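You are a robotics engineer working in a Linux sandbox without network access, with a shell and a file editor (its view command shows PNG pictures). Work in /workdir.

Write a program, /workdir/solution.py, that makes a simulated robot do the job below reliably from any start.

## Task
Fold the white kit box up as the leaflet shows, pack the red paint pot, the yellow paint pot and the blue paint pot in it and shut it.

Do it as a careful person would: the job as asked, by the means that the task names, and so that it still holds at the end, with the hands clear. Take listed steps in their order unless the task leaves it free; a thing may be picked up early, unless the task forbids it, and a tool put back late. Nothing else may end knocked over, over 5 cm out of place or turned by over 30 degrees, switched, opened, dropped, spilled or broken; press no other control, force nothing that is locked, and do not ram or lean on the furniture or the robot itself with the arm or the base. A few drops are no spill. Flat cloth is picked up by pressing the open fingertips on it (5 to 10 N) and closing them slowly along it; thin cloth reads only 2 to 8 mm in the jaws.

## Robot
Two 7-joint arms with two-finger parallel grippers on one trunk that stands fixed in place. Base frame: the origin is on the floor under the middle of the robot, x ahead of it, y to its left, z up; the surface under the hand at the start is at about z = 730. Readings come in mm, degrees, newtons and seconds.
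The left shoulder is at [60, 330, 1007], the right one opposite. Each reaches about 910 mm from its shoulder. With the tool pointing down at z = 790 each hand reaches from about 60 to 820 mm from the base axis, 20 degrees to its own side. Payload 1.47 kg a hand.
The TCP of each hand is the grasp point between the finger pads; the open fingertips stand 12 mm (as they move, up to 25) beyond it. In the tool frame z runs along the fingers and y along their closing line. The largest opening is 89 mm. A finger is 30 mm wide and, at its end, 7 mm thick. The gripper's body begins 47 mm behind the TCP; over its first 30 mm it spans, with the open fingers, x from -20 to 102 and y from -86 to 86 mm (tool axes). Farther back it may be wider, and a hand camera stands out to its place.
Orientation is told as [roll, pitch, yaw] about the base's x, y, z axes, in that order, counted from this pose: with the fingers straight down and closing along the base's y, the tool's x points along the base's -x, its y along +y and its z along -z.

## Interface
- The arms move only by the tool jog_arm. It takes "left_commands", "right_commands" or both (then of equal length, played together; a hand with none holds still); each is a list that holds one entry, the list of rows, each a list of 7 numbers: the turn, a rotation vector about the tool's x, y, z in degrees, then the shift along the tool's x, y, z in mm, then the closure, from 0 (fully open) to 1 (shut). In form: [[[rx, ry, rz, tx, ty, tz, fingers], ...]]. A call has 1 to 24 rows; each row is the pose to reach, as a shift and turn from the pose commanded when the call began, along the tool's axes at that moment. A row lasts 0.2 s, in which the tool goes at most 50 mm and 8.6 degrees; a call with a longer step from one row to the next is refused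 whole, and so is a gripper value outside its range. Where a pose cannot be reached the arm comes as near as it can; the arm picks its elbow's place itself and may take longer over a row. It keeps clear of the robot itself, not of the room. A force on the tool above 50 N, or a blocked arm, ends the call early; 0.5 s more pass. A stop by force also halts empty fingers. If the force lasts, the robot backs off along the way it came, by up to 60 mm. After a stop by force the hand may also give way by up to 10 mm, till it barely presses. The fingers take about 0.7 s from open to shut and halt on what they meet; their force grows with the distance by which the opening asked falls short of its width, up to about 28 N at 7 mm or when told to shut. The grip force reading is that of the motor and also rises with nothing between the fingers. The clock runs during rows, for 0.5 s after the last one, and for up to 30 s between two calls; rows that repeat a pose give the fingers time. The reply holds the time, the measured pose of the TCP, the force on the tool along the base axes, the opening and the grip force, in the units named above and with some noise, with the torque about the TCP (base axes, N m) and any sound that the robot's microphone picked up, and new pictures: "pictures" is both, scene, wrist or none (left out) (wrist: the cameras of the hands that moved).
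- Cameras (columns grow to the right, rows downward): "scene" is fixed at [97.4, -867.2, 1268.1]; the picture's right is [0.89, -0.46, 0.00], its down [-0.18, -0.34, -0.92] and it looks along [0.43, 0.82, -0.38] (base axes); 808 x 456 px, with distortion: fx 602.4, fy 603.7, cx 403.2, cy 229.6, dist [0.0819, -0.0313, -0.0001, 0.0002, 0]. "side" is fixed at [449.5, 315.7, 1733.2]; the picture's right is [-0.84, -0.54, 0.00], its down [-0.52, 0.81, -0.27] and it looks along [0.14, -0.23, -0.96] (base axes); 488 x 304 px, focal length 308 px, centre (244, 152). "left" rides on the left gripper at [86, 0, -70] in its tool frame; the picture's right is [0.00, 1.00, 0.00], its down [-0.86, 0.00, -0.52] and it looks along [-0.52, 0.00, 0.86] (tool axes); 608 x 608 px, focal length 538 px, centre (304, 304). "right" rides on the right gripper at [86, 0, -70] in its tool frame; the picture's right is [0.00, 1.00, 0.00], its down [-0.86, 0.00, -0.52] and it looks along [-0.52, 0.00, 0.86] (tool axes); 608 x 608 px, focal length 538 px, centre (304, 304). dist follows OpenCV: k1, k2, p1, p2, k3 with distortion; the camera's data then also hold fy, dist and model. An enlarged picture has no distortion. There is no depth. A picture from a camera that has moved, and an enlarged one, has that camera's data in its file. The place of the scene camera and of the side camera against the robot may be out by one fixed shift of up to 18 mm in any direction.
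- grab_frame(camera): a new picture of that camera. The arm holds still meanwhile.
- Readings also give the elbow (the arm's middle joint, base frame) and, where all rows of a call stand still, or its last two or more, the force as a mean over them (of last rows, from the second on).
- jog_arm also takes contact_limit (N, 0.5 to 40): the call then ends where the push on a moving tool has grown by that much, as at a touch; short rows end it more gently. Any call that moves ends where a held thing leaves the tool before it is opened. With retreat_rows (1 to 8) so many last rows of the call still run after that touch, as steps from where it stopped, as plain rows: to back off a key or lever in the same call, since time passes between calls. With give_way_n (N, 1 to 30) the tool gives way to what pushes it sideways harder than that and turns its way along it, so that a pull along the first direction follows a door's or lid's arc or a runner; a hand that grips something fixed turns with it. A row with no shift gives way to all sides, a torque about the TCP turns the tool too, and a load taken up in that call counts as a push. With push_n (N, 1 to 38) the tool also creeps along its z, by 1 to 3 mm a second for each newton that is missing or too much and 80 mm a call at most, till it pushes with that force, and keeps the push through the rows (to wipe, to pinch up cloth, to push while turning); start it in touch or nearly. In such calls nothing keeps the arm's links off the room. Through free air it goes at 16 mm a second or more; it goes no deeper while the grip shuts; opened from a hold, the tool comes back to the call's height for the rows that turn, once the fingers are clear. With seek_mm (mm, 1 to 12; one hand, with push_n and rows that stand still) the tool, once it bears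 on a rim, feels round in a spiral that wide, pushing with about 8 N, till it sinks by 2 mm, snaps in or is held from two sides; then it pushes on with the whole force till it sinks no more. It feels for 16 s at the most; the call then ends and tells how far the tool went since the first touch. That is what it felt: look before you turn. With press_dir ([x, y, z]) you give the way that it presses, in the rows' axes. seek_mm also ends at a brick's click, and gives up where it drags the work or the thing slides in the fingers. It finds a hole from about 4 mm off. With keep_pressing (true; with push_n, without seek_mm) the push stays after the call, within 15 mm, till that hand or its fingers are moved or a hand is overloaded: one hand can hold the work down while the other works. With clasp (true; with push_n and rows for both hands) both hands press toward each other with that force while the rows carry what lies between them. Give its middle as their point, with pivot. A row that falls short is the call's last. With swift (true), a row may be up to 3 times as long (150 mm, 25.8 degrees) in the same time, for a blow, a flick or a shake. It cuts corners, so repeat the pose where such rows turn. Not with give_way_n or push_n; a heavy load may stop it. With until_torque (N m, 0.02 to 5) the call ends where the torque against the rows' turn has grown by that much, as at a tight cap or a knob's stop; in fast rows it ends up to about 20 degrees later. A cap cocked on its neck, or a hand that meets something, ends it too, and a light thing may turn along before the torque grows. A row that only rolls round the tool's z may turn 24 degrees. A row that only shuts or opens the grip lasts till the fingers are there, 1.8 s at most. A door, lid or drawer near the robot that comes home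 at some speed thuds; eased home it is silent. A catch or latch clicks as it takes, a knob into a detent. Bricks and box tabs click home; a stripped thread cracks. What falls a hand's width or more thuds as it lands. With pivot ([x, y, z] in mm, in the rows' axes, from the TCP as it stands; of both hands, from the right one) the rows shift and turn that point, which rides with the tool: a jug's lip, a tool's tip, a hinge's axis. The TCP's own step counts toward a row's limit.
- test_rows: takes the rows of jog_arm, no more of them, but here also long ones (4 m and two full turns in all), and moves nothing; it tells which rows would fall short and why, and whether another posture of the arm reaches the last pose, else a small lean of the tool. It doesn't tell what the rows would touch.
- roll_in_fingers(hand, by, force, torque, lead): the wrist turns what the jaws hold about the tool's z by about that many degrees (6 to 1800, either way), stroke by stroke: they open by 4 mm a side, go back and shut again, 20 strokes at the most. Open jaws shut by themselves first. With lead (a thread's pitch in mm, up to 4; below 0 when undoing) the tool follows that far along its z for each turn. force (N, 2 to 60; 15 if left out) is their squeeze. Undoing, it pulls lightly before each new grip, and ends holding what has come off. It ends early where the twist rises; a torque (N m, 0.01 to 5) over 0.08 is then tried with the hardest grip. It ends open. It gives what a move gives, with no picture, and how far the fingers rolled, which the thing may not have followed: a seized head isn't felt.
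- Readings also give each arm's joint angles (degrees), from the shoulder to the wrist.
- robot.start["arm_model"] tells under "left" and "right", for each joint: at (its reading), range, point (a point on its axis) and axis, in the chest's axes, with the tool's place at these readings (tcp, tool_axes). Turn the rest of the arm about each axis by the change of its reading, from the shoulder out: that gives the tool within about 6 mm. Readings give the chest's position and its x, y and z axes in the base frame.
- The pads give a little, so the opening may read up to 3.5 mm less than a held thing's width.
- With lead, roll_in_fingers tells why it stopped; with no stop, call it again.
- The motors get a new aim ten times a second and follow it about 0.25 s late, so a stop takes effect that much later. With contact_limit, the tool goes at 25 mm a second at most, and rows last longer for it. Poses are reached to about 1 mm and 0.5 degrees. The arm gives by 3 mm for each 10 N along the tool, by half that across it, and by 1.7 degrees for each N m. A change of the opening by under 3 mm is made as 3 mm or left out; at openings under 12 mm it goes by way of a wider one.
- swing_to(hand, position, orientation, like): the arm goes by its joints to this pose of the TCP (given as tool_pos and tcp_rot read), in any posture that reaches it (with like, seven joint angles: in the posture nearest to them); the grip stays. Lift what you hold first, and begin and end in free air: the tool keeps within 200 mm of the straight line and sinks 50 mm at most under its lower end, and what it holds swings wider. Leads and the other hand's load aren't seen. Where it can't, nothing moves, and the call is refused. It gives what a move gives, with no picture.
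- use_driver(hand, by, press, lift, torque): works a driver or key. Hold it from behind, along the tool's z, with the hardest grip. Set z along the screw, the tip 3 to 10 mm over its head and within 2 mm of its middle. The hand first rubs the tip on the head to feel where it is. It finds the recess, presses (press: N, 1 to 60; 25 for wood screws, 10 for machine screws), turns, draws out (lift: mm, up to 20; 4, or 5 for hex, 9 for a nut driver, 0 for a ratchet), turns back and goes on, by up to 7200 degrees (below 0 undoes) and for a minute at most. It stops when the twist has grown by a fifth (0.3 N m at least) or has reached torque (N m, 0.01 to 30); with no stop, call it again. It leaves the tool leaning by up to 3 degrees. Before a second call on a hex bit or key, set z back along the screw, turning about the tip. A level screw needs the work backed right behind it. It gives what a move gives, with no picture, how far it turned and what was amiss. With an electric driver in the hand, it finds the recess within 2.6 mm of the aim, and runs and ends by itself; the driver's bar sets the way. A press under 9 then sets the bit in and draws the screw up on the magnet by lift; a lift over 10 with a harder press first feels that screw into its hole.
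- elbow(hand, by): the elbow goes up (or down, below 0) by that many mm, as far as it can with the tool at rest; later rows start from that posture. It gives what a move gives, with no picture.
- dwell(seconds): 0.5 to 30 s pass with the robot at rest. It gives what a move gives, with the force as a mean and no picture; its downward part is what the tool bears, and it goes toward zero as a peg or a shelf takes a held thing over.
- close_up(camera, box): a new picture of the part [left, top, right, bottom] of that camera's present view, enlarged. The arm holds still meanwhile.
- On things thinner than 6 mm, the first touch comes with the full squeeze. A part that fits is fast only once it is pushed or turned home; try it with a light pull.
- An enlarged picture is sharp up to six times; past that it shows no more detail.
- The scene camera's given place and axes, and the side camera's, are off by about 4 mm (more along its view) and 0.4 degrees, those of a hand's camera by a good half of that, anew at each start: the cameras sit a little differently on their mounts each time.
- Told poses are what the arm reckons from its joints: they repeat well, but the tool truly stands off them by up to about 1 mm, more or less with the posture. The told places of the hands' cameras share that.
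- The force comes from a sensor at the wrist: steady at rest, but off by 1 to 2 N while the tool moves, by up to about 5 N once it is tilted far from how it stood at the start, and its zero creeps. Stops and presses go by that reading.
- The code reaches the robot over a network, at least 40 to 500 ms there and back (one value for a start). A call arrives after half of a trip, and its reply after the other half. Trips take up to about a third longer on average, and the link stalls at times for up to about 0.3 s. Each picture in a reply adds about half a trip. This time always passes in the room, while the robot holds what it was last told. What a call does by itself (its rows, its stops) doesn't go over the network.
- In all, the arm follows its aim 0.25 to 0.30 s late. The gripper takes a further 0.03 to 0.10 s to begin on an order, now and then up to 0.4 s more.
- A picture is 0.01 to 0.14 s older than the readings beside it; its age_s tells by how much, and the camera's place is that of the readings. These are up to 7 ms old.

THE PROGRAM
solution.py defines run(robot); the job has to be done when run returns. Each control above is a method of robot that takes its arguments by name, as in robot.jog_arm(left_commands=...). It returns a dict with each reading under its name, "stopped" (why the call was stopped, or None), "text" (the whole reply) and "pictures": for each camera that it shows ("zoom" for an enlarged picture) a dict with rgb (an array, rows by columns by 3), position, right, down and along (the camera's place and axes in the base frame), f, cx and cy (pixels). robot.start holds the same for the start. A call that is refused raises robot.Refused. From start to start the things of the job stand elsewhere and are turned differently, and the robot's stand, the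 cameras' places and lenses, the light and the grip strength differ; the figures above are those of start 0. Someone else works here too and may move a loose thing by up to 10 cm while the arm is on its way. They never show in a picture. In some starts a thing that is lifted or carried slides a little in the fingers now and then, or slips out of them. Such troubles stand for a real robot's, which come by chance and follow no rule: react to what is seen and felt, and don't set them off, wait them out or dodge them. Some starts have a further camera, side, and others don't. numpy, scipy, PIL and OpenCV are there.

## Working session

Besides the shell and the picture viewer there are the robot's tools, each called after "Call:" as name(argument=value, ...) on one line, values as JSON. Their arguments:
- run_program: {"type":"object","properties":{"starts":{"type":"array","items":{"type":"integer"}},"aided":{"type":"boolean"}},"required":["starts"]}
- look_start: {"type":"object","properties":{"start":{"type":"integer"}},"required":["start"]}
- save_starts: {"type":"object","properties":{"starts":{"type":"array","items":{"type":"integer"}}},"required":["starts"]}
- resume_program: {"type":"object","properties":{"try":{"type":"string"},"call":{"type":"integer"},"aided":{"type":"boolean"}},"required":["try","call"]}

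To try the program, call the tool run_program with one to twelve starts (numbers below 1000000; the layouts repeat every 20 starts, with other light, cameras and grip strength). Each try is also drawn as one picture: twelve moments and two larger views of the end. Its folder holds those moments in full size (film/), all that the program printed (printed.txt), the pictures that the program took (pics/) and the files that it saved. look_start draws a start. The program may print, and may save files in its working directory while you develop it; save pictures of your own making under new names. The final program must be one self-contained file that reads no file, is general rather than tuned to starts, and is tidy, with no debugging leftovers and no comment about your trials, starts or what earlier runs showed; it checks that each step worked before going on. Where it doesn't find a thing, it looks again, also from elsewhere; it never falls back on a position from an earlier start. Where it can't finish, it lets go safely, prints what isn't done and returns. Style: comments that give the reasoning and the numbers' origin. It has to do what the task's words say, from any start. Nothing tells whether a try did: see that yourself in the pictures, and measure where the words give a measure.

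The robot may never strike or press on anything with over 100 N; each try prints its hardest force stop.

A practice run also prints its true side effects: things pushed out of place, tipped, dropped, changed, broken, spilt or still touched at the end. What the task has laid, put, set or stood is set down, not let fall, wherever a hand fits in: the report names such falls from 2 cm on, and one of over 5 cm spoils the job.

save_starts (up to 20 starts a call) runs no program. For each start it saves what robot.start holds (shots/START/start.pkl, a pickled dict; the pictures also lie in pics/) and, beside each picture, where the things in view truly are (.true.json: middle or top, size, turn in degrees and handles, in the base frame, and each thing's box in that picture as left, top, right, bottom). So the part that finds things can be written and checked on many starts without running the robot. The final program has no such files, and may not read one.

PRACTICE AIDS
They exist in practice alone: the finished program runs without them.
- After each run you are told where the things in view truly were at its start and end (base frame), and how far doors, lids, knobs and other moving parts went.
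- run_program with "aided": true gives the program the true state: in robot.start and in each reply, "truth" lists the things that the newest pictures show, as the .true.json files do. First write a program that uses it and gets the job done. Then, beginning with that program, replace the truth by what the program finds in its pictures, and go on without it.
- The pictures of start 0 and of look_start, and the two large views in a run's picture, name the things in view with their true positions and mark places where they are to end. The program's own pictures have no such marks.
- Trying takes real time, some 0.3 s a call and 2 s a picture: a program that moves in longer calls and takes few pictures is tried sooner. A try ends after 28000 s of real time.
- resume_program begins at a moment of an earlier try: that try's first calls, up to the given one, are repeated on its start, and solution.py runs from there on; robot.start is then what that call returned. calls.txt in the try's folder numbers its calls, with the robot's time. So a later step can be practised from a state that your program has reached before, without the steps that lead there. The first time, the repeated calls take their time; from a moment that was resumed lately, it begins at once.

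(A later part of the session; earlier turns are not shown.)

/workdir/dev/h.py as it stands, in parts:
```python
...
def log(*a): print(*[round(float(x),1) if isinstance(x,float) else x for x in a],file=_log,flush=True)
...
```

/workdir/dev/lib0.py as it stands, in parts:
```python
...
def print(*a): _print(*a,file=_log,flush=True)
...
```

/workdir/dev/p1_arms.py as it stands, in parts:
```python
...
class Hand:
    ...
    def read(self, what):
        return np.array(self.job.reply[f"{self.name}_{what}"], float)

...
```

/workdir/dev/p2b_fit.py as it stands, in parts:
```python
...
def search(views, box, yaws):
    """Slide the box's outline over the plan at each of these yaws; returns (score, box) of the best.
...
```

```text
truly, parts that move: white kit box back wall turns from 90 (shut) to 0 (open) degrees: -0 at the start, -0.1 to 90.5 on the way, 87.8 at the end; white kit box right side turns from 90 (shut) to 0 (open) degrees: 0 at the start, 0 to 140.6 on the way, 89.7 at the end; white kit box right back ear turns from 90 (shut) to 0 (open) degrees: 0 at the start, -12.4 to 164.5 on the way, 89.5 at the end; white kit box front wall turns from 90 (shut) to 0 (open) degrees: -0 at the start, -0.1 to 90.6 on the way, 89.5 at the end; white kit box left side turns from 90 (shut) to 0 (open) degrees: 0 at the start, 0 to 140.6 on the way, 89.7 at the end; white kit box left back ear turns from 90 (shut) to 0 (open) degrees: 0 at the start, -12.3 to 163.6 on the way, 89.6 at the end; white kit box right front ear turns from 90 (shut) to 0 (open) degrees: -0 at the start, -12.4 to 162.1 on the way, 89.6 at the end; white kit box wall top turns from 90 (shut) to 0 (open) degrees: -0 at the start, -0 to 88.1 on the way, 87.9 at the end

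start 26: the program ran to its end; ended at 930 s after 440 calls; force stops 0; side effects: none; picture: runs/044_start26/film.png
truly, at the start (base frame, mm): white kit box middle [645.0, 262.0, 731.0], turned -5.0 degrees; red paint pot middle [518.0, -146.0, 744.0], turned -106.0 degrees; white kit box inside top [645.0, 264.0, 733.0], turned -5.0 degrees; yellow paint pot middle [766.0, 5.0, 744.0], turned 95.0 degrees; blue paint pot middle [657.0, -31.0, 744.0], turned 48.0 degrees; white kit box left side middle [522.0, 273.0, 731.0], turned to 0.0 degrees (shut 90.0, open 0.0); white kit box left front ear middle [513.0, 161.0, 731.0], turned to -0.0 degrees (shut 90.0, open 0.0); white kit box inner wall middle [630.0, 90.0, 731.0], turned to -0.0 degrees (shut 90.0, open 0.0); white kit box wall top middle [632.0, 120.0, 731.0], turned to -0.0 degrees (shut 90.0, open 0.0); white kit box left back ear middle [533.0, 385.0, 731.0], turned to 0.0 degrees (shut 90.0, open 0.0); white kit box front wall middle [635.0, 149.0, 731.0], turned to -0.0 degrees (shut 90.0, open 0.0); white kit box back wall middle [655.0, 375.0, 731.0], turned to -0.0 degrees (shut 90.0, open 0.0); white kit box left lid wing middle [553.0, 496.0, 731.0], turned to 0.0 degrees (shut 90.0, open 0.0)
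truly, at the end (base frame, mm): white kit box middle [566.0, 27.0, 731.0], turned 0.0 degrees; red paint pot middle [613.0, 53.0, 747.0], turned -107.0 degrees; white kit box inside top [566.0, 29.0, 733.0], turned 0.0 degrees; yellow paint pot middle [519.0, 54.0, 747.0], turned 84.0 degrees; blue paint pot middle [567.0, 4.0, 747.0], turned 38.0 degrees; white kit box left front ear middle [499.0, -56.0, 758.0], turned to 89.6 degrees (shut 90.0, open 0.0); white kit box wall top middle [566.0, -56.0, 785.0], turned to 88.5 degrees (shut 90.0, open 0.0); white kit box front wall middle [566.0, -59.0, 758.0], turned to 89.5 degrees (shut 90.0, open 0.0); white kit box inner wall middle [566.0, -52.0, 759.0], turned to 90.8 degrees (shut 90.0, open 0.0); white kit box lid flap middle [566.0, -48.0, 756.0], turned to 85.2 degrees (shut 90.0, open 0.0); white kit box left side middle [470.0, 27.0, 758.0], turned to 89.7 degrees (shut 90.0, open 0.0); white kit box left lid wing middle [477.0, 32.0, 761.0], turned to 96.3 degrees (shut 90.0, open 0.0); white kit box lid middle [566.0, 34.0, 781.0], turned to 94.5 degrees (shut 90.0, open 0.0); white kit box right front ear middle [634.0, -56.0, 758.0], turned to 89.6 degrees (shut 90.0, open 0.0); white kit box left back ear middle [499.0, 111.0, 758.0], turned to 89.5 degrees (shut 90.0, open 0.0); white kit box right lid wing middle [656.0, 32.0, 761.0], turned to 95.9 degrees (shut 90.0, open 0.0)
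truly, parts that move: white kit box left side turns from 90 (shut) to 0 (open) degrees: 0 at the start, 0 to 143.7 on the way, 89.7 at the end; white kit box left front ear turns from 90 (shut) to 0 (open) degrees: -0 at the start, -20.8 to 163.6 on the way, 89.6 at the end; white kit box inner wall turns from 90 (shut) to 0 (open) degrees: -0 at the start, -0 to 121.3 on the way, 90.8 at the end; white kit box wall top turns from 90 (shut) to 0 (open) degrees: -0 at the start, -0 to 88.9 on the way, 88.5 at the end; white kit box left back ear turns from 90 (shut) to 0 (open) degrees: 0 at the start, -20.7 to 162.5 on the way, 89.5 at the end; white kit box front wall turns from 90 (shut) to 0 (open) degrees: -0 at the start, -0.1 to 90.5 on the way, 89.5 at the end; white kit box back wall turns from 90 (shut) to 0 (open) degrees: -0 at the start, -0.1 to 90.5 on the way, 87.8 at the end; white kit box left lid wing turns from 90 (shut) to 0 (open) degrees: 0 at the start, 0 to 167.5 on the way, 96.3 at the end
Could not pack the red pot: the fingers have missed the red pot.

start 33: the program ran to its end; ended at 974 s after 460 calls; force stops 0; side effects: none; picture: runs/044_start33/film.png
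truly, at the start (base frame, mm): white kit box middle [438.0, 122.0, 731.0], turned -11.0 degrees; red paint pot middle [655.0, -100.0, 744.0], turned -19.0 degrees; white kit box inside top [438.0, 124.0, 733.0], turned -11.0 degrees; yellow paint pot middle [509.0, -224.0, 744.0], turned 86.0 degrees; blue paint pot middle [657.0, -233.0, 744.0], turned 76.0 degrees; white kit box back wall middle [459.0, 233.0, 731.0], turned to -0.0 degrees (shut 90.0, open 0.0); white kit box right side middle [559.0, 99.0, 731.0], turned to 0.0 degrees (shut 90.0, open 0.0); white kit box front wall middle [416.0, 11.0, 731.0], turned to -0.0 degrees (shut 90.0, open 0.0); white kit box left side middle [317.0, 145.0, 731.0], turned to -0.0 degrees (shut 90.0, open 0.0); white kit box wall top middle [410.0, -19.0, 731.0], turned to -0.0 degrees (shut 90.0, open 0.0); white kit box right back ear middle [580.0, 209.0, 731.0], turned to 0.0 degrees (shut 90.0, open 0.0); white kit box left back ear middle [338.0, 256.0, 731.0], turned to 0.0 degrees (shut 90.0, open 0.0); white kit box right front ear middle [537.0, -12.0, 731.0], turned to -0.0 degrees (shut 90.0, open 0.0); white kit box left front ear middle [296.0, 35.0, 731.0], turned to -0.0 degrees (shut 90.0, open 0.0); white kit box inner wall middle [405.0, -47.0, 731.0], turned to -0.0 degrees (shut 90.0, open 0.0); white kit box lid middle [480.0, 339.0, 731.0], turned to 0.0 degrees (shut 90.0, open 0.0)
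truly, at the end (base frame, mm): white kit box middle [430.0, 33.0, 731.0], turned 1.0 degrees; red paint pot middle [477.0, 64.0, 747.0], turned -26.0 degrees; white kit box inside top [430.0, 35.0, 733.0], turned 1.0 degrees; yellow paint pot middle [384.0, 62.0, 747.0], turned 86.0 degrees; blue paint pot middle [431.0, 11.0, 747.0], turned 80.0 degrees; white kit box left front ear middle [364.0, -52.0, 758.0], turned to 89.6 degrees (shut 90.0, open 0.0); white kit box wall top middle [431.0, -51.0, 785.0], turned to 89.1 degrees (shut 90.0, open 0.0); white kit box front wall middle [431.0, -54.0, 758.0], turned to 89.5 degrees (shut 90.0, open 0.0); white kit box inner wall middle [431.0, -47.0, 759.0], turned to 90.5 degrees (shut 90.0, open 0.0); white kit box left side middle [333.0, 31.0, 758.0], turned to 89.7 degrees (shut 90.0, open 0.0); white kit box lid flap middle [431.0, -42.0, 756.0], turned to 84.9 degrees (shut 90.0, open 0.0); white kit box left lid wing middle [339.0, 35.0, 760.0], turned to 94.6 degrees (shut 90.0, open 0.0); white kit box lid middle [429.0, 40.0, 781.0], turned to 94.6 degrees (shut 90.0, open 0.0); white kit box right front ear middle [499.0, -49.0, 758.0], turned to 89.6 degrees (shut 90.0, open 0.0); white kit box left back ear middle [361.0, 115.0, 758.0], turned to 89.5 degrees (shut 90.0, open 0.0); white kit box right lid wing middle [520.0, 39.0, 761.0], turned to 95.3 degrees (shut 90.0, open 0.0)
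truly, parts that move: white kit box back wall turns from 90 (shut) to 0 (open) degrees: -0 at the start, -0.1 to 90.5 on the way, 87.8 at the end; white kit box right side turns from 90 (shut) to 0 (open) degrees: 0 at the start, 0 to 140.6 on the way, 89.7 at the end; white kit box front wall turns from 90 (shut) to 0 (open) degrees: -0 at the start, -0.1 to 90.5 on the way, 89.5 at the end; white kit box left side turns from 90 (shut) to 0 (open) degrees: -0 at the start, -0 to 142.5 on the way, 89.7 at the end; white kit box wall top turns from 90 (shut) to 0 (open) degrees: -0 at the start, -0 to 92.9 on the way, 89.1 at the end; white kit box right back ear turns from 90 (shut) to 0 (open) degrees: 0 at the start, -12.2 to 163.1 on the way, 89.5 at the end; white kit box left back ear turns from 90 (shut) to 0 (open) degrees: 0 at the start, -17.4 to 164.7 on the way, 89.5 at the end; white kit box right front ear turns from 90 (shut) to 0 (open) degrees: -0 at the start, -12.3 to 161.5 on the way, 89.6 at the end
Could not shut the lid: the lid does not stay down.
Could not shut the lid: the lid does not stay down.
Could not shut the lid: the lid does not stay down.

start 37: the program ran to its end; ended at 848 s after 410 calls; force stops 0; side effects: none; picture: runs/044_start37/film.png
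truly, at the start (base frame, mm): white kit box middle [600.0, 121.0, 731.0], turned 22.0 degrees; red paint pot middle [633.0, -173.0, 744.0], turned 177.0 degrees; white kit box inside top [600.0, 123.0, 733.0], turned 22.0 degrees; yellow paint pot middle [536.0, -196.0, 744.0], turned -168.0 degrees; blue paint pot middle [714.0, -263.0, 744.0], turned -14.0 degrees; white kit box left back ear middle [444.0, 180.0, 731.0], turned to 0.0 degrees (shut 90.0, open 0.0); white kit box left side middle [486.0, 76.0, 731.0], turned to 0.0 degrees (shut 90.0, open 0.0); white kit box left lid wing middle [413.0, 289.0, 731.0], turned to 0.0 degrees (shut 90.0, open 0.0); white kit box back wall middle [558.0, 227.0, 731.0], turned to -0.0 degrees (shut 90.0, open 0.0); white kit box lid middle [518.0, 327.0, 731.0], turned to -0.0 degrees (shut 90.0, open 0.0); white kit box left front ear middle [528.0, -29.0, 731.0], turned to -0.0 degrees (shut 90.0, open 0.0); white kit box lid flap middle [480.0, 423.0, 731.0], turned to 0.0 degrees (shut 90.0, open 0.0); white kit box front wall middle [642.0, 16.0, 731.0], turned to -0.0 degrees (shut 90.0, open 0.0); white kit box right back ear middle [673.0, 272.0, 731.0], turned to 0.0 degrees (shut 90.0, open 0.0); white kit box right lid wing middle [622.0, 372.0, 731.0], turned to 0.0 degrees (shut 90.0, open 0.0); white kit box right side middle [715.0, 167.0, 731.0], turned to 0.0 degrees (shut 90.0, open 0.0)
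truly, at the end (base frame, mm): white kit box middle [567.0, 29.0, 731.0], turned 2.0 degrees; red paint pot middle [615.0, 56.0, 747.0], turned 175.0 degrees; white kit box inside top [567.0, 31.0, 733.0], turned 2.0 degrees; yellow paint pot middle [517.0, 53.0, 747.0], turned -169.0 degrees; blue paint pot middle [568.0, 4.0, 747.0], turned -7.0 degrees; white kit box left front ear middle [502.0, -56.0, 758.0], turned to 89.6 degrees (shut 90.0, open 0.0); white kit box wall top middle [569.0, -54.0, 785.0], turned to 88.0 degrees (shut 90.0, open 0.0); white kit box front wall middle [569.0, -58.0, 758.0], turned to 89.5 degrees (shut 90.0, open 0.0); white kit box inner wall middle [569.0, -51.0, 759.0], turned to 91.3 degrees (shut 90.0, open 0.0); white kit box lid flap middle [569.0, -46.0, 756.0], turned to 85.2 degrees (shut 90.0, open 0.0); white kit box left side middle [470.0, 26.0, 758.0], turned to 89.7 degrees (shut 90.0, open 0.0); white kit box left lid wing middle [477.0, 31.0, 761.0], turned to 96.4 degrees (shut 90.0, open 0.0); white kit box lid middle [566.0, 36.0, 781.0], turned to 94.5 degrees (shut 90.0, open 0.0); white kit box right front ear middle [636.0, -52.0, 758.0], turned to 89.6 degrees (shut 90.0, open 0.0); white kit box left back ear middle [497.0, 111.0, 758.0], turned to 89.5 degrees (shut 90.0, open 0.0); white kit box right lid wing middle [656.0, 36.0, 761.0], turned to 95.8 degrees (shut 90.0, open 0.0)
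truly, parts that move: white kit box left back ear turns from 90 (shut) to 0 (open) degrees: 0 at the start, -21 to 159.3 on the way, 89.5 at the end; white kit box left side turns from 90 (shut) to 0 (open) degrees: 0 at the start, 0 to 143.8 on the way, 89.7 at the end; white kit box left lid wing turns from 90 (shut) to 0 (open) degrees: 0 at the start, -0.3 to 168.3 on the way, 96.4 at the end; white kit box back wall turns from 90 (shut) to 0 (open) degrees: -0 at the start, -0.1 to 90.5 on the way, 87.8 at the end; white kit box lid turns from 90 (shut) to 0 (open) degrees: -0 at the start, -1.6 to 94.5 on the way, 94.5 at the end; white kit box left front ear turns from 90 (shut) to 0 (open) degrees: -0 at the start, -21 to 164.1 on the way, 89.6 at the end; white kit box lid flap turns from 90 (shut) to 0 (open) degrees: 0 at the start, 0 to 105.7 on the way, 85.2 at the end; white kit box front wall turns from 90 (shut) to 0 (open) degrees: -0 at the start, -0.1 to 90.6 on the way, 89.5 at the end

start 30: the program ran to its end; ended at 900 s after 413 calls; force stops 0; side effects: none; picture: runs/044_start30/film.png
truly, at the start (base frame, mm): white kit box middle [460.0, 92.0, 731.0], turned 27.0 degrees; red paint pot middle [492.0, -261.0, 744.0], turned -37.0 degrees; white kit box inside top [460.0, 93.0, 733.0], turned 27.0 degrees; yellow paint pot middle [347.0, -288.0, 744.0], turned 33.0 degrees; blue paint pot middle [625.0, -153.0, 744.0], turned 13.0 degrees; white kit box front wall middle [511.0, -9.0, 731.0], turned to -0.0 degrees (shut 90.0, open 0.0); white kit box left front ear middle [401.0, -64.0, 731.0], turned to -0.0 degrees (shut 90.0, open 0.0); white kit box left side middle [350.0, 37.0, 731.0], turned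 to 0.0 degrees (shut 90.0, open 0.0); white kit box wall top middle [525.0, -36.0, 731.0], turned to -0.0 degrees (shut 90.0, open 0.0); white kit box back wall middle [410.0, 193.0, 731.0], turned to -0.0 degrees (shut 90.0, open 0.0); white kit box right side middle [571.0, 147.0, 731.0], turned to 0.0 degrees (shut 90.0, open 0.0); white kit box inner wall middle [538.0, -62.0, 731.0], turned to -0.0 degrees (shut 90.0, open 0.0); white kit box right front ear middle [621.0, 46.0, 731.0], turned to -0.0 degrees (shut 90.0, open 0.0); white kit box left back ear middle [300.0, 137.0, 731.0], turned to 0.0 degrees (shut 90.0, open 0.0); white kit box right back ear middle [520.0, 248.0, 731.0], turned to 0.0 degrees (shut 90.0, open 0.0); white kit box lid middle [361.0, 290.0, 731.0], turned to -0.0 degrees (shut 90.0, open 0.0)
truly, at the end (base frame, mm): white kit box middle [429.0, 34.0, 731.0], turned 1.0 degrees; red paint pot middle [477.0, 64.0, 747.0], turned -33.0 degrees; white kit box inside top [429.0, 36.0, 733.0], turned 1.0 degrees; yellow paint pot middle [383.0, 61.0, 747.0], turned 38.0 degrees; blue paint pot middle [431.0, 11.0, 747.0], turned 8.0 degrees; white kit box left front ear middle [363.0, -50.0, 758.0], turned to 89.6 degrees (shut 90.0, open 0.0); white kit box wall top middle [430.0, -49.0, 785.0], turned to 87.9 degrees (shut 90.0, open 0.0); white kit box front wall middle [430.0, -53.0, 758.0], turned to 89.5 degrees (shut 90.0, open 0.0); white kit box inner wall middle [430.0, -45.0, 759.0], turned to 91.3 degrees (shut 90.0, open 0.0); white kit box lid flap middle [430.0, -41.0, 756.0], turned to 85.2 degrees (shut 90.0, open 0.0); white kit box left side middle [333.0, 33.0, 758.0], turned to 89.7 degrees (shut 90.0, open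 0.0); white kit box left lid wing middle [340.0, 38.0, 761.0], turned to 96.9 degrees (shut 90.0, open 0.0); white kit box lid middle [429.0, 41.0, 781.0], turned to 94.5 degrees (shut 90.0, open 0.0); white kit box right front ear middle [497.0, -48.0, 758.0], turned to 89.6 degrees (shut 90.0, open 0.0); white kit box left back ear middle [361.0, 117.0, 758.0], turned to 89.5 degrees (shut 90.0, open 0.0); white kit box right lid wing middle [519.0, 40.0, 761.0], turned to 96.7 degrees (shut 90.0, open 0.0)
truly, parts that move: white kit box front wall turns from 90 (shut) to 0 (open) degrees: -0 at the start, -0.1 to 90.6 on the way, 89.5 at the end; white kit box left front ear turns from 90 (shut) to 0 (open) degrees: -0 at the start, -21.8 to 164.1 on the way, 89.6 at the end; white kit box left side turns from 90 (shut) to 0 (open) degrees: 0 at the start, 0 to 144.1 on the way, 89.7 at the end; white kit box wall top turns from 90 (shut) to 0 (open) degrees: -0 at the start, -0 to 89.2 on the way, 87.9 at the end; white kit box back wall turns from 90 (shut) to 0 (open) degrees: -0 at the start, -0.1 to 90.5 on the way, 87.8 at the end; white kit box right side turns from 90 (shut) to 0 (open) degrees: 0 at the start, 0 to 141.1 on the way, 89.7 at the end; white kit box inner wall turns from 90 (shut) to 0 (open) degrees: -0 at the start, -0 to 122.6 on the way, 91.3 at the end; white kit box right front ear turns from 90 (shut) to 0 (open) degrees: -0 at the start, -13.3 to 163.9 on the way, 89.6 at the end
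```

```bash
cd /workdir; for s in 24 34 36 26; do echo "== $s"; grep -B7 -A5 "TROUBLE the fingers have missed" runs/044_start$s/log.txt | sed -E 's/ +/ /g' | cut -c1-140; done
```

```text
== 24
 326 r set_down<pack [47. 26.4 93.4] F [ 0. -0.8 -0.4] w 58.0 q [ 81 60 -143] 
 327 r set_down<pack [47.5 27. 93.7] F [ 0. -0.6 -0.1] w 88.7 q [ 82 59 -143] 
STEP 13 pack the yellow pot call 328 t 698.4
 329 r hover_over<pack [ 97.5 -203.5 94. ] F [ 0. -0.5 0.1] w 88.7 q [ 99 51 -169] 
 331 r pick_pot<pack [ 97.5 -203.9 62.7] F [-0.1 -0.5 0. ] w 66.1 q [ 100 48 -169] 
 332 r pick_pot<pack [ 97.9 -204.2 8.2] F [ 0. -0.5 -0.1] w 66.1 q [ 101 42 -170] 
 333 r pick_pot<pack [ 97.7 -204.6 7.9] F [ 0.1 -0.5 -0.4] w 29.9 q [ 101 42 -170] 
TROUBLE the fingers have missed the yellow pot
 334 r unpinch<let_go [ 97.6 -204.5 8.1] F [ 0. -0.4 -0.1] w 54.8 q [ 101 42 -170] 
 335 r unpinch<let_go [ 97.5 -204.7 79.5] F [ 0. -0.6 -0.5] w 54.8 q [ 100 50 -169] 
 336 r unpinch<let_go [ 97.8 -204.5 79.7] F [ 0. -0.7 -0.1] w 54.8 q [ 99 51 -169] 
STEP 13 pack the yellow pot call 336 t 710.5
 337 r hover_over<pack [ 97.3 -204.3 94.2] F [ 0. -0.5 -0.1] w 88.7 q [ 99 51 -169] 
== 34
 336 r set_down<pack [48.9 29.1 95.9] F [-0.3 -0.5 -0.3] w 57.9 q [ 94 54 -140] 
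 337 r set_down<pack [48.9 29.1 95.8] F [-0.1 -0.5 -0.4] w 89.0 q [ 94 53 -140] 
STEP 13 pack the yellow pot call 338 t 679.4
 339 r hover_over<pack [ -39.9 -296.9 95.7] F [ 0.1 -0.9 -0.2] w 89.0 q [ 146 39 -167] 
 341 r pick_pot<pack [ -39.1 -296. 64.4] F [-0.1 -0.6 -0.2] w 65.6 q [ 147 34 -167] 
 342 r pick_pot<pack [ -39.1 -296.2 9.5] F [-0.1 -0.3 -0.2] w 65.6 q [ 148 24 -170] 
 343 r pick_pot<pack [ -38.7 -296. 9.2] F [-0.3 -0.4 -0.2] w 29.4 q [ 148 25 -170] 
TROUBLE the fingers have missed the yellow pot
 344 r unpinch<let_go [ -38.8 -296.1 9.6] F [-0.2 -0.7 -0.2] w 54.7 q [ 148 24 -170] 
 345 r unpinch<let_go [ -39. -295.8 81.5] F [-0.2 -0.6 -0.2] w 54.7 q [ 146 38 -166] 
 346 r unpinch<let_go [ -38.8 -295.6 81.3] F [-0.3 -0.3 -0.4] w 54.7 q [ 146 38 -166] 
STEP 13 pack the yellow pot call 346 t 690.8
 347 r hover_over<pack [ -38.7 -295.5 96.1] F [-0.2 -0.5 -0.1] w 89.0 q [ 146 39 -166] 
== 36
 33 r set_down<clear_way [132.8 479.6 89.8] F [ 0.1 -0.1 -0.3] w 58.0 q [ 121 45 -170] 
 34 r set_down<clear_way [133.5 479.2 90.4] F [-0.1 -0.1 0.1] w 88.8 q [ 121 44 -170] 
 36 r overlook<find_pots [119. 477.5 504.3] F [ 0.9 0.2 -0.2] w 88.8 q [ 70 105 -86] 
 38 r hover_over<clear_way [185.6 386.1 95.1] F [ 0. 0. -0.4] w 88.8 q [ 98 52 -170] 
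 40 r pick_pot<clear_way [184.4 385. 63.6] F [ 0.2 -0.1 -0.2] w 66.1 q [ 99 49 -170] 
 41 r pick_pot<clear_way [184.6 385.4 8.7] F [ 0. 0.1 -0.4] w 66.1 q [ 100 42 -169] 
 42 r pick_pot<clear_way [184.2 385.5 8.7] F [-0.1 -0.1 -0.5] w 30.0 q [ 100 43 -169] 
TROUBLE the fingers have missed the yellow pot
 43 r unpinch<let_go [185.1 385.5 8.9] F [-0.1 -0.3 -0.2] w 55.2 q [ 100 42 -169] 
 44 r unpinch<let_go [184.1 385.4 81. ] F [ 0.1 -0.4 -0.5] w 55.2 q [ 99 51 -169] 
 45 r unpinch<let_go [184.5 385.1 81.1] F [ 0.1 -0.1 -0.2] w 55.2 q [ 98 51 -169] 
STEP 2 clear the way call 45 t 75.7
 47 r overlook<find_pots [118.7 477.9 504.7] F [0.6 0.2 0. ] w 88.8 q [ 70 104 -86] 
== 26
 326 r unpress<release [ 33. 195.5 17. ] F [-0.3 -0.6 0. ] w 0.0 q [62 38 19] 
 327 r release<fold_flap [ 32.1 195.2 91. ] F [-0.5 -0.9 0.2] w 0.0 q [63 44 22] 
STEP 12 pack the red pot call 327 t 701.6
 329 r hover_over<pack [ -50.7 -176. 93.6] F [-0.5 -0.4 -0.3] w 88.7 q [ 122 44 -160] 
 331 r pick_pot<pack [ -51.2 -173.4 63. ] F [ 0.1 -0.9 -0.1] w 65.9 q [ 122 41 -158] 
 332 r pick_pot<pack [ -50.9 -173.8 7.3] F [-0.1 -0.8 -0.4] w 65.9 q [ 122 34 -154] 
 333 r pick_pot<pack [ -50.8 -173.6 7.7] F [ 0.1 -1. 0. ] w 30.0 q [ 123 35 -155] 
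TROUBLE the fingers have missed the red pot
 334 r unpinch<let_go [ -51. -173.7 8.1] F [ 0.2 -0.9 -0.5] w 55.3 q [ 123 34 -154] 
 335 r unpinch<let_go [ -52.4 -173.5 79.8] F [-0.1 -0.9 -0.1] w 55.3 q [ 122 44 -159] 
 336 r unpinch<let_go [ -51.9 -173.5 80. ] F [-0.2 -0.6 -0.1] w 55.3 q [ 122 44 -159] 
STEP 12 pack the red pot call 336 t 719.6
 337 r hover_over<pack [ -50.7 -173.7 93.9] F [ 0. -1. -0.4] w 88.7 q [ 121 45 -160] 
```

```bash
cd /workdir && grep -B5 "TROUBLE" runs/044_start22/log.txt | sed -E 's/ +/ /g' | grep -v "stops so far" | cut -c1-250; grep -E "LOOK|TROUBLE|STEP 16" runs/044_start33/log.txt | tail -14 | cut -c1-220; for d in runs/044_start*; do echo $d $(grep -c MISFIT $d/log.txt) $(grep -c NONE $d/log.txt) $(grep -c CLOSE $d/log.txt) $(grep -c "left the tool" $d/log.txt); done
```

```text
 49 l lower<load [-173. 4.4 7.1] F [-0.2 0.3 0.3] w 0.0 q [169 21 10] 
 50 l lower<load [-172.7 4.7 0.1] F [0.2 0.7 2.4] w 0.0 q [169 19 11] 
 NOTE stopped in row 4 (left hand): the force on the tool passed its limit at 50 N (the readings are from after the stop); the commanded pose is now the measured one [0.4, 0.0, 0.6] [-1.1, -1.2, 3.0]
 51 l load<prise [-167.4 5.1 -0.2] F [0.4 0. 0.6] w 0.0 q [168 19 11] 
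TROUBLE the left arm stopped: stopped in row 4 (left hand): the force on the tool passed its limit at 50 N (the readings are from after the stop); the commanded pose is now the measured one
--
 325 l lower<load [-159.9 268.5 -0. ] F [0.7 0.6 2.7] w 0.0 q [179 22 -10] 
 NOTE stopped in row 4 (left hand): the force on the tool passed its limit at 50 N (the readings are from after the stop); the commanded pose is now the measured one [0.6, 0.8, 0.9] [-1.8, -1.5, 3.4]
 326 l load<prise [-151.7 268.1 0.3] F [0.6 0.8 0.9] w 0.0 q [178 22 -10] 
TROUBLE the left arm stopped: stopped in row 4 (left hand): the force on the tool passed its limit at 50 N (the readings are from after the stop); the commanded pose is now the measured one
--
 342 l lower<load [-159.6 268.2 -0.2] F [-0.7 0.2 4.2] w 0.0 q [179 21 -7] 
 NOTE stopped in row 4 (left hand): the force on the tool passed its limit at 50 N (the readings are from after the stop); the commanded pose is now the measured one [0.8, 0.6, 1.2] [-1.8, -1.4, 3.5]
 343 l load<prise [-154.5 268.6 0. ] F [0.8 0.6 1.2] w 0.0 q [178 21 -7] 
TROUBLE the left arm stopped: stopped in row 4 (left hand): the force on the tool passed its limit at 50 N (the readings are from after the stop); the commanded pose is now the measured one
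STEP 16 shut the lid call 362 t 720.4
LOOK 365 (431.0,31.0,0.7) NS=89 FS=89 NBE=87 FBE=86 NFE=90 FFE=90 FW=90 WT=89 IW=90 NW=95 FWG=95 LF=55 err [-1.5 -1.3] -0.1 
LOOK 393 (431.0,31.0,0.7) NS=89 FS=89 NBE=87 FBE=86 NFE=90 FFE=90 FW=90 WT=90 IW=90 BW=35 NW=95 FWG=95 LF=55 err [-0.9 -0.9] 0.2 BW:37 LID:10 
LOOK 395 (431.0,31.0,1.0) NS=89 FS=89 NBE=87 FBE=86 NFE=90 FFE=90 FW=90 WT=90 IW=90 BW=37 LID=12 NW=95 FWG=95 LF=55 err [-0.8 -0.8] -0.2 
LOOK 416 (430.0,31.0,1.0) NS=90 FS=89 NBE=90 FBE=86 NFE=90 FFE=90 FW=90 WT=89 IW=90 BW=55 LID=95 NW=95 FWG=95 LF=85 err [-0.6  1.2] -0.1 BW:87 LID:57 MISFIT
TROUBLE the lid does not stay down
STEP 16 shut the lid call 416 t 848.7
LOOK 418 (430.0,31.0,1.0) NS=90 FS=90 NBE=86 FBE=86 NFE=90 FFE=90 FW=90 WT=89 IW=90 BW=87 LID=95 NW=95 FWG=95 LF=85 err [-1.2  0.5] 0.3 
LOOK 438 (430.0,32.0,1.0) NS=90 FS=89 NBE=90 FBE=86 NFE=90 FFE=90 FW=90 WT=89 IW=90 BW=55 LID=95 NW=95 FWG=95 LF=85 err [-0.8  1.2] -0.2 BW:87 LID:58 MISFIT
TROUBLE the lid does not stay down
STEP 16 shut the lid call 438 t 912.9
LOOK 440 (430.0,32.0,1.0) NS=90 FS=90 NBE=86 FBE=86 NFE=90 FFE=90 FW=90 WT=89 IW=90 BW=87 LID=95 NW=95 FWG=95 LF=85 err [-1.4  0.5] 0.1 
LOOK 460 (430.0,33.0,1.0) NS=90 FS=89 NBE=90 FBE=86 NFE=90 FFE=90 FW=90 WT=89 IW=90 BW=55 LID=95 NW=95 FWG=95 LF=85 err [-0.8  1. ] -0.0 BW:87 LID:58 MISFIT
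TROUBLE the lid does not stay down
runs/044_start20 1 0 0 1
runs/044_start22 1 1 0 1
runs/044_start23 1 1 0 0
runs/044_start24 0 0 0 0
runs/044_start26 0 0 0 0
runs/044_start30 4 2 0 0
runs/044_start33 3 0 0 1
runs/044_start34 0 0 0 0
runs/044_start35 0 0 0 0
runs/044_start36 0 0 0 2
runs/044_start37 1 0 0 0
runs/044_start38 0 0 0 1
```

```bash
cd /workdir && python3 - <<'E'
import glob,re
import numpy as np
num=r'[-\d.]+'
rows=[]
for f in sorted(glob.glob('runs/04[04]_start*/log.txt')):
    L=open(f).read().split('\n'); step=''
    for i,l in enumerate(L):
        if l.startswith('STEP'): step=l.split()[1]
        if 'lower<load' in l and i+1<len(L) and 'lower<load' not in L[i+1] and not ('stops so far' in L[i+1] and 'lower<load' in L[i+2]):
            m=re.search(r'(\w) lower<load \[(.*?)\] F \[(.*?)\].*q \[(.*?)\]',l)
            p=np.array(m[2].split(),float); F=np.array(m[3].split(),float); q=m[4].split()
            j=i+1
            while 'stops so far' in L[j]: j+=1
            spike='limit at' in L[j]
            rows.append((f[5:16],step,m[1],p[2],F[2],int(q[0]),spike))
import collections
print(len(rows))
for r in sorted(rows,key=lambda r:-r[4])[:32]: print(r)
print([r for r in rows if r[6]])
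E
grep -A22 "STEP 11" runs/044_start22/log.txt | grep -v "stops so far" | sed -E 's/ +/ /g' | cut -c1-130 | head -16; grep TABLE runs/044_start22/log.txt | cut -c1-100
```

```text
176
('044_start22', '11', 'l', np.float64(-0.2), np.float64(4.2), 179, True)
('044_start23', '3', 'l', np.float64(0.0), np.float64(4.0), 134, False)
('040_start4/', '3', 'l', np.float64(0.2), np.float64(3.9), 133, False)
('044_start37', '9', 'l', np.float64(0.1), np.float64(3.5), 116, False)
('044_start33', '9', 'l', np.float64(-0.2), np.float64(3.4), 147, False)
('044_start36', '4', 'l', np.float64(0.6), np.float64(3.4), 97, False)
('040_start14', '4', 'l', np.float64(0.2), np.float64(3.3), 99, False)
('044_start34', '9', 'l', np.float64(0.2), np.float64(3.2), 140, False)
('040_start4/', '3', 'l', np.float64(0.3), np.float64(3.1), 133, False)
('044_start30', '9', 'l', np.float64(0.1), np.float64(3.1), 147, False)
('040_start14', '3', 'l', np.float64(0.3), np.float64(3.0), 155, False)
('044_start22', '3', 'l', np.float64(-0.2), np.float64(3.0), 170, False)
('040_start15', '4', 'l', np.float64(-0.1), np.float64(2.9), 82, False)
('044_start35', '4', 'l', np.float64(0.5), np.float64(2.9), 82, False)
('044_start24', '10', 'l', np.float64(-0.8), np.float64(2.8), 92, False)
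('044_start35', '10', 'l', np.float64(0.5), np.float64(2.8), 91, False)
('044_start37', '4', 'l', np.float64(0.3), np.float64(2.8), 57, False)
('040_start0/', '8', 'r', np.float64(0.9), np.float64(2.7), 99, False)
('044_start20', '9', 'l', np.float64(0.1), np.float64(2.7), 116, False)
('044_start22', '11', 'l', np.float64(-0.0), np.float64(2.7), 179, True)
('044_start30', '4', 'l', np.float64(0.2), np.float64(2.7), 108, False)
('044_start30', '8', 'r', np.float64(0.4), np.float64(2.7), 128, False)
('044_start36', '3', 'l', np.float64(0.4), np.float64(2.7), 166, False)
('040_start0/', '4', 'l', np.float64(0.1), np.float64(2.6), 62, False)
('040_start4/', '4', 'l', np.float64(0.1), np.float64(2.6), 78, False)
('044_start36', '8', 'l', np.float64(0.6), np.float64(2.6), 138, False)
('044_start38', '10', 'l', np.float64(0.0), np.float64(2.6), 106, False)
('040_start2/', '3', 'l', np.float64(0.1), np.float64(2.5), 170, False)
('044_start34', '3', 'l', np.float64(0.3), np.float64(2.5), 155, False)
('044_start22', '3', 'l', np.float64(0.1), np.float64(2.4), 169, True)
('044_start26', '4', 'l', np.float64(0.1), np.float64(2.4), 61, False)
('040_start2/', '8', 'r', np.float64(0.1), np.float64(2.3), 128, False)
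[('044_start22', '3', 'l', np.float64(0.1), np.float64(2.4), 169, True), ('044_start22', '11', 'l', np.float64(-0.0), np.float64(2.7), 179, True), ('044_start22', '11', 'l', np.float64(-0.2), np.float64(4.2), 179, True)]
STEP 11 fold up the near wing call 313 t 674.4
 314 r approach<hold [ 34.1 185.7 85.2] F [-0.7 -0.3 0.7] w 0.0 q [98 40 3] 
LOOK 315 (430.0,29.0,1.0) NS=89 FS=89 NBE=86 FBE=87 NFE=90 FFE=90 FW=90 WT=84 IW=95 FWG=98 LF=54 err [ 0.5 -1.5] -0.1 
 316 r hold<fold_flap [ 35.1 195.2 10.4] F [-0.5 -0.6 1. ] w 0.0 q [94 34 -3] 
 317 r press<hold [ 35.5 195.2 5.3] F [-1.2 -1.4 3.4] w 0.0 q [94 35 -4] 
 318 r press<hold [ 35.5 195. 4. ] F [ 3.9 -0.5 30.9] w 0.0 q [95 33 -8] 
LOOK 319 (430.0,29.0,1.0) NS=89 FS=89 NBE=86 FBE=87 NFE=90 FFE=90 FW=90 WT=87 IW=95 FWG=98 LF=54 err [ 0.2 -1.6] -0.1 
 320 l feel_floor<fold_flap [-113. 268.5 88.4] F [0.8 0.2 1.4] w 0.0 q [166 51 -16] 
 321 l lower<feel_floor [-113. 267.9 6.2] F [0.6 0.5 1.2] w 0.0 q [170 24 -14] 
 322 l lower<feel_floor [-112.8 267.9 2.5] F [-1.2 1.1 7.2] w 0.0 q [170 22 -13] 
 323 l feel_floor<fold_flap [-159. 268.2 7.7] F [0.6 0.2 1. ] w 0.0 q [179 26 -10] 
 324 l lower<load [-159.2 267.8 4.7] F [0.8 0.6 1.1] w 0.0 q [179 25 -10] 
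 325 l lower<load [-159.9 268.5 -0. ] F [0.7 0.6 2.7] w 0.0 q [179 22 -10] 
--
STEP 11 fold up the near wing call 329 t 705.7
 330 l watch<approach [ 0.7 355.9 282.5] F [ 0.6 -0.2 1.2] w 88.3 q [ 120 96 -132] 
TABLE 252.0 650.0 ((430.0, 190.0), (430.0, 30.0)) {'red': array([ 435.1, -198.3,  730. ]), 'yellow':
```

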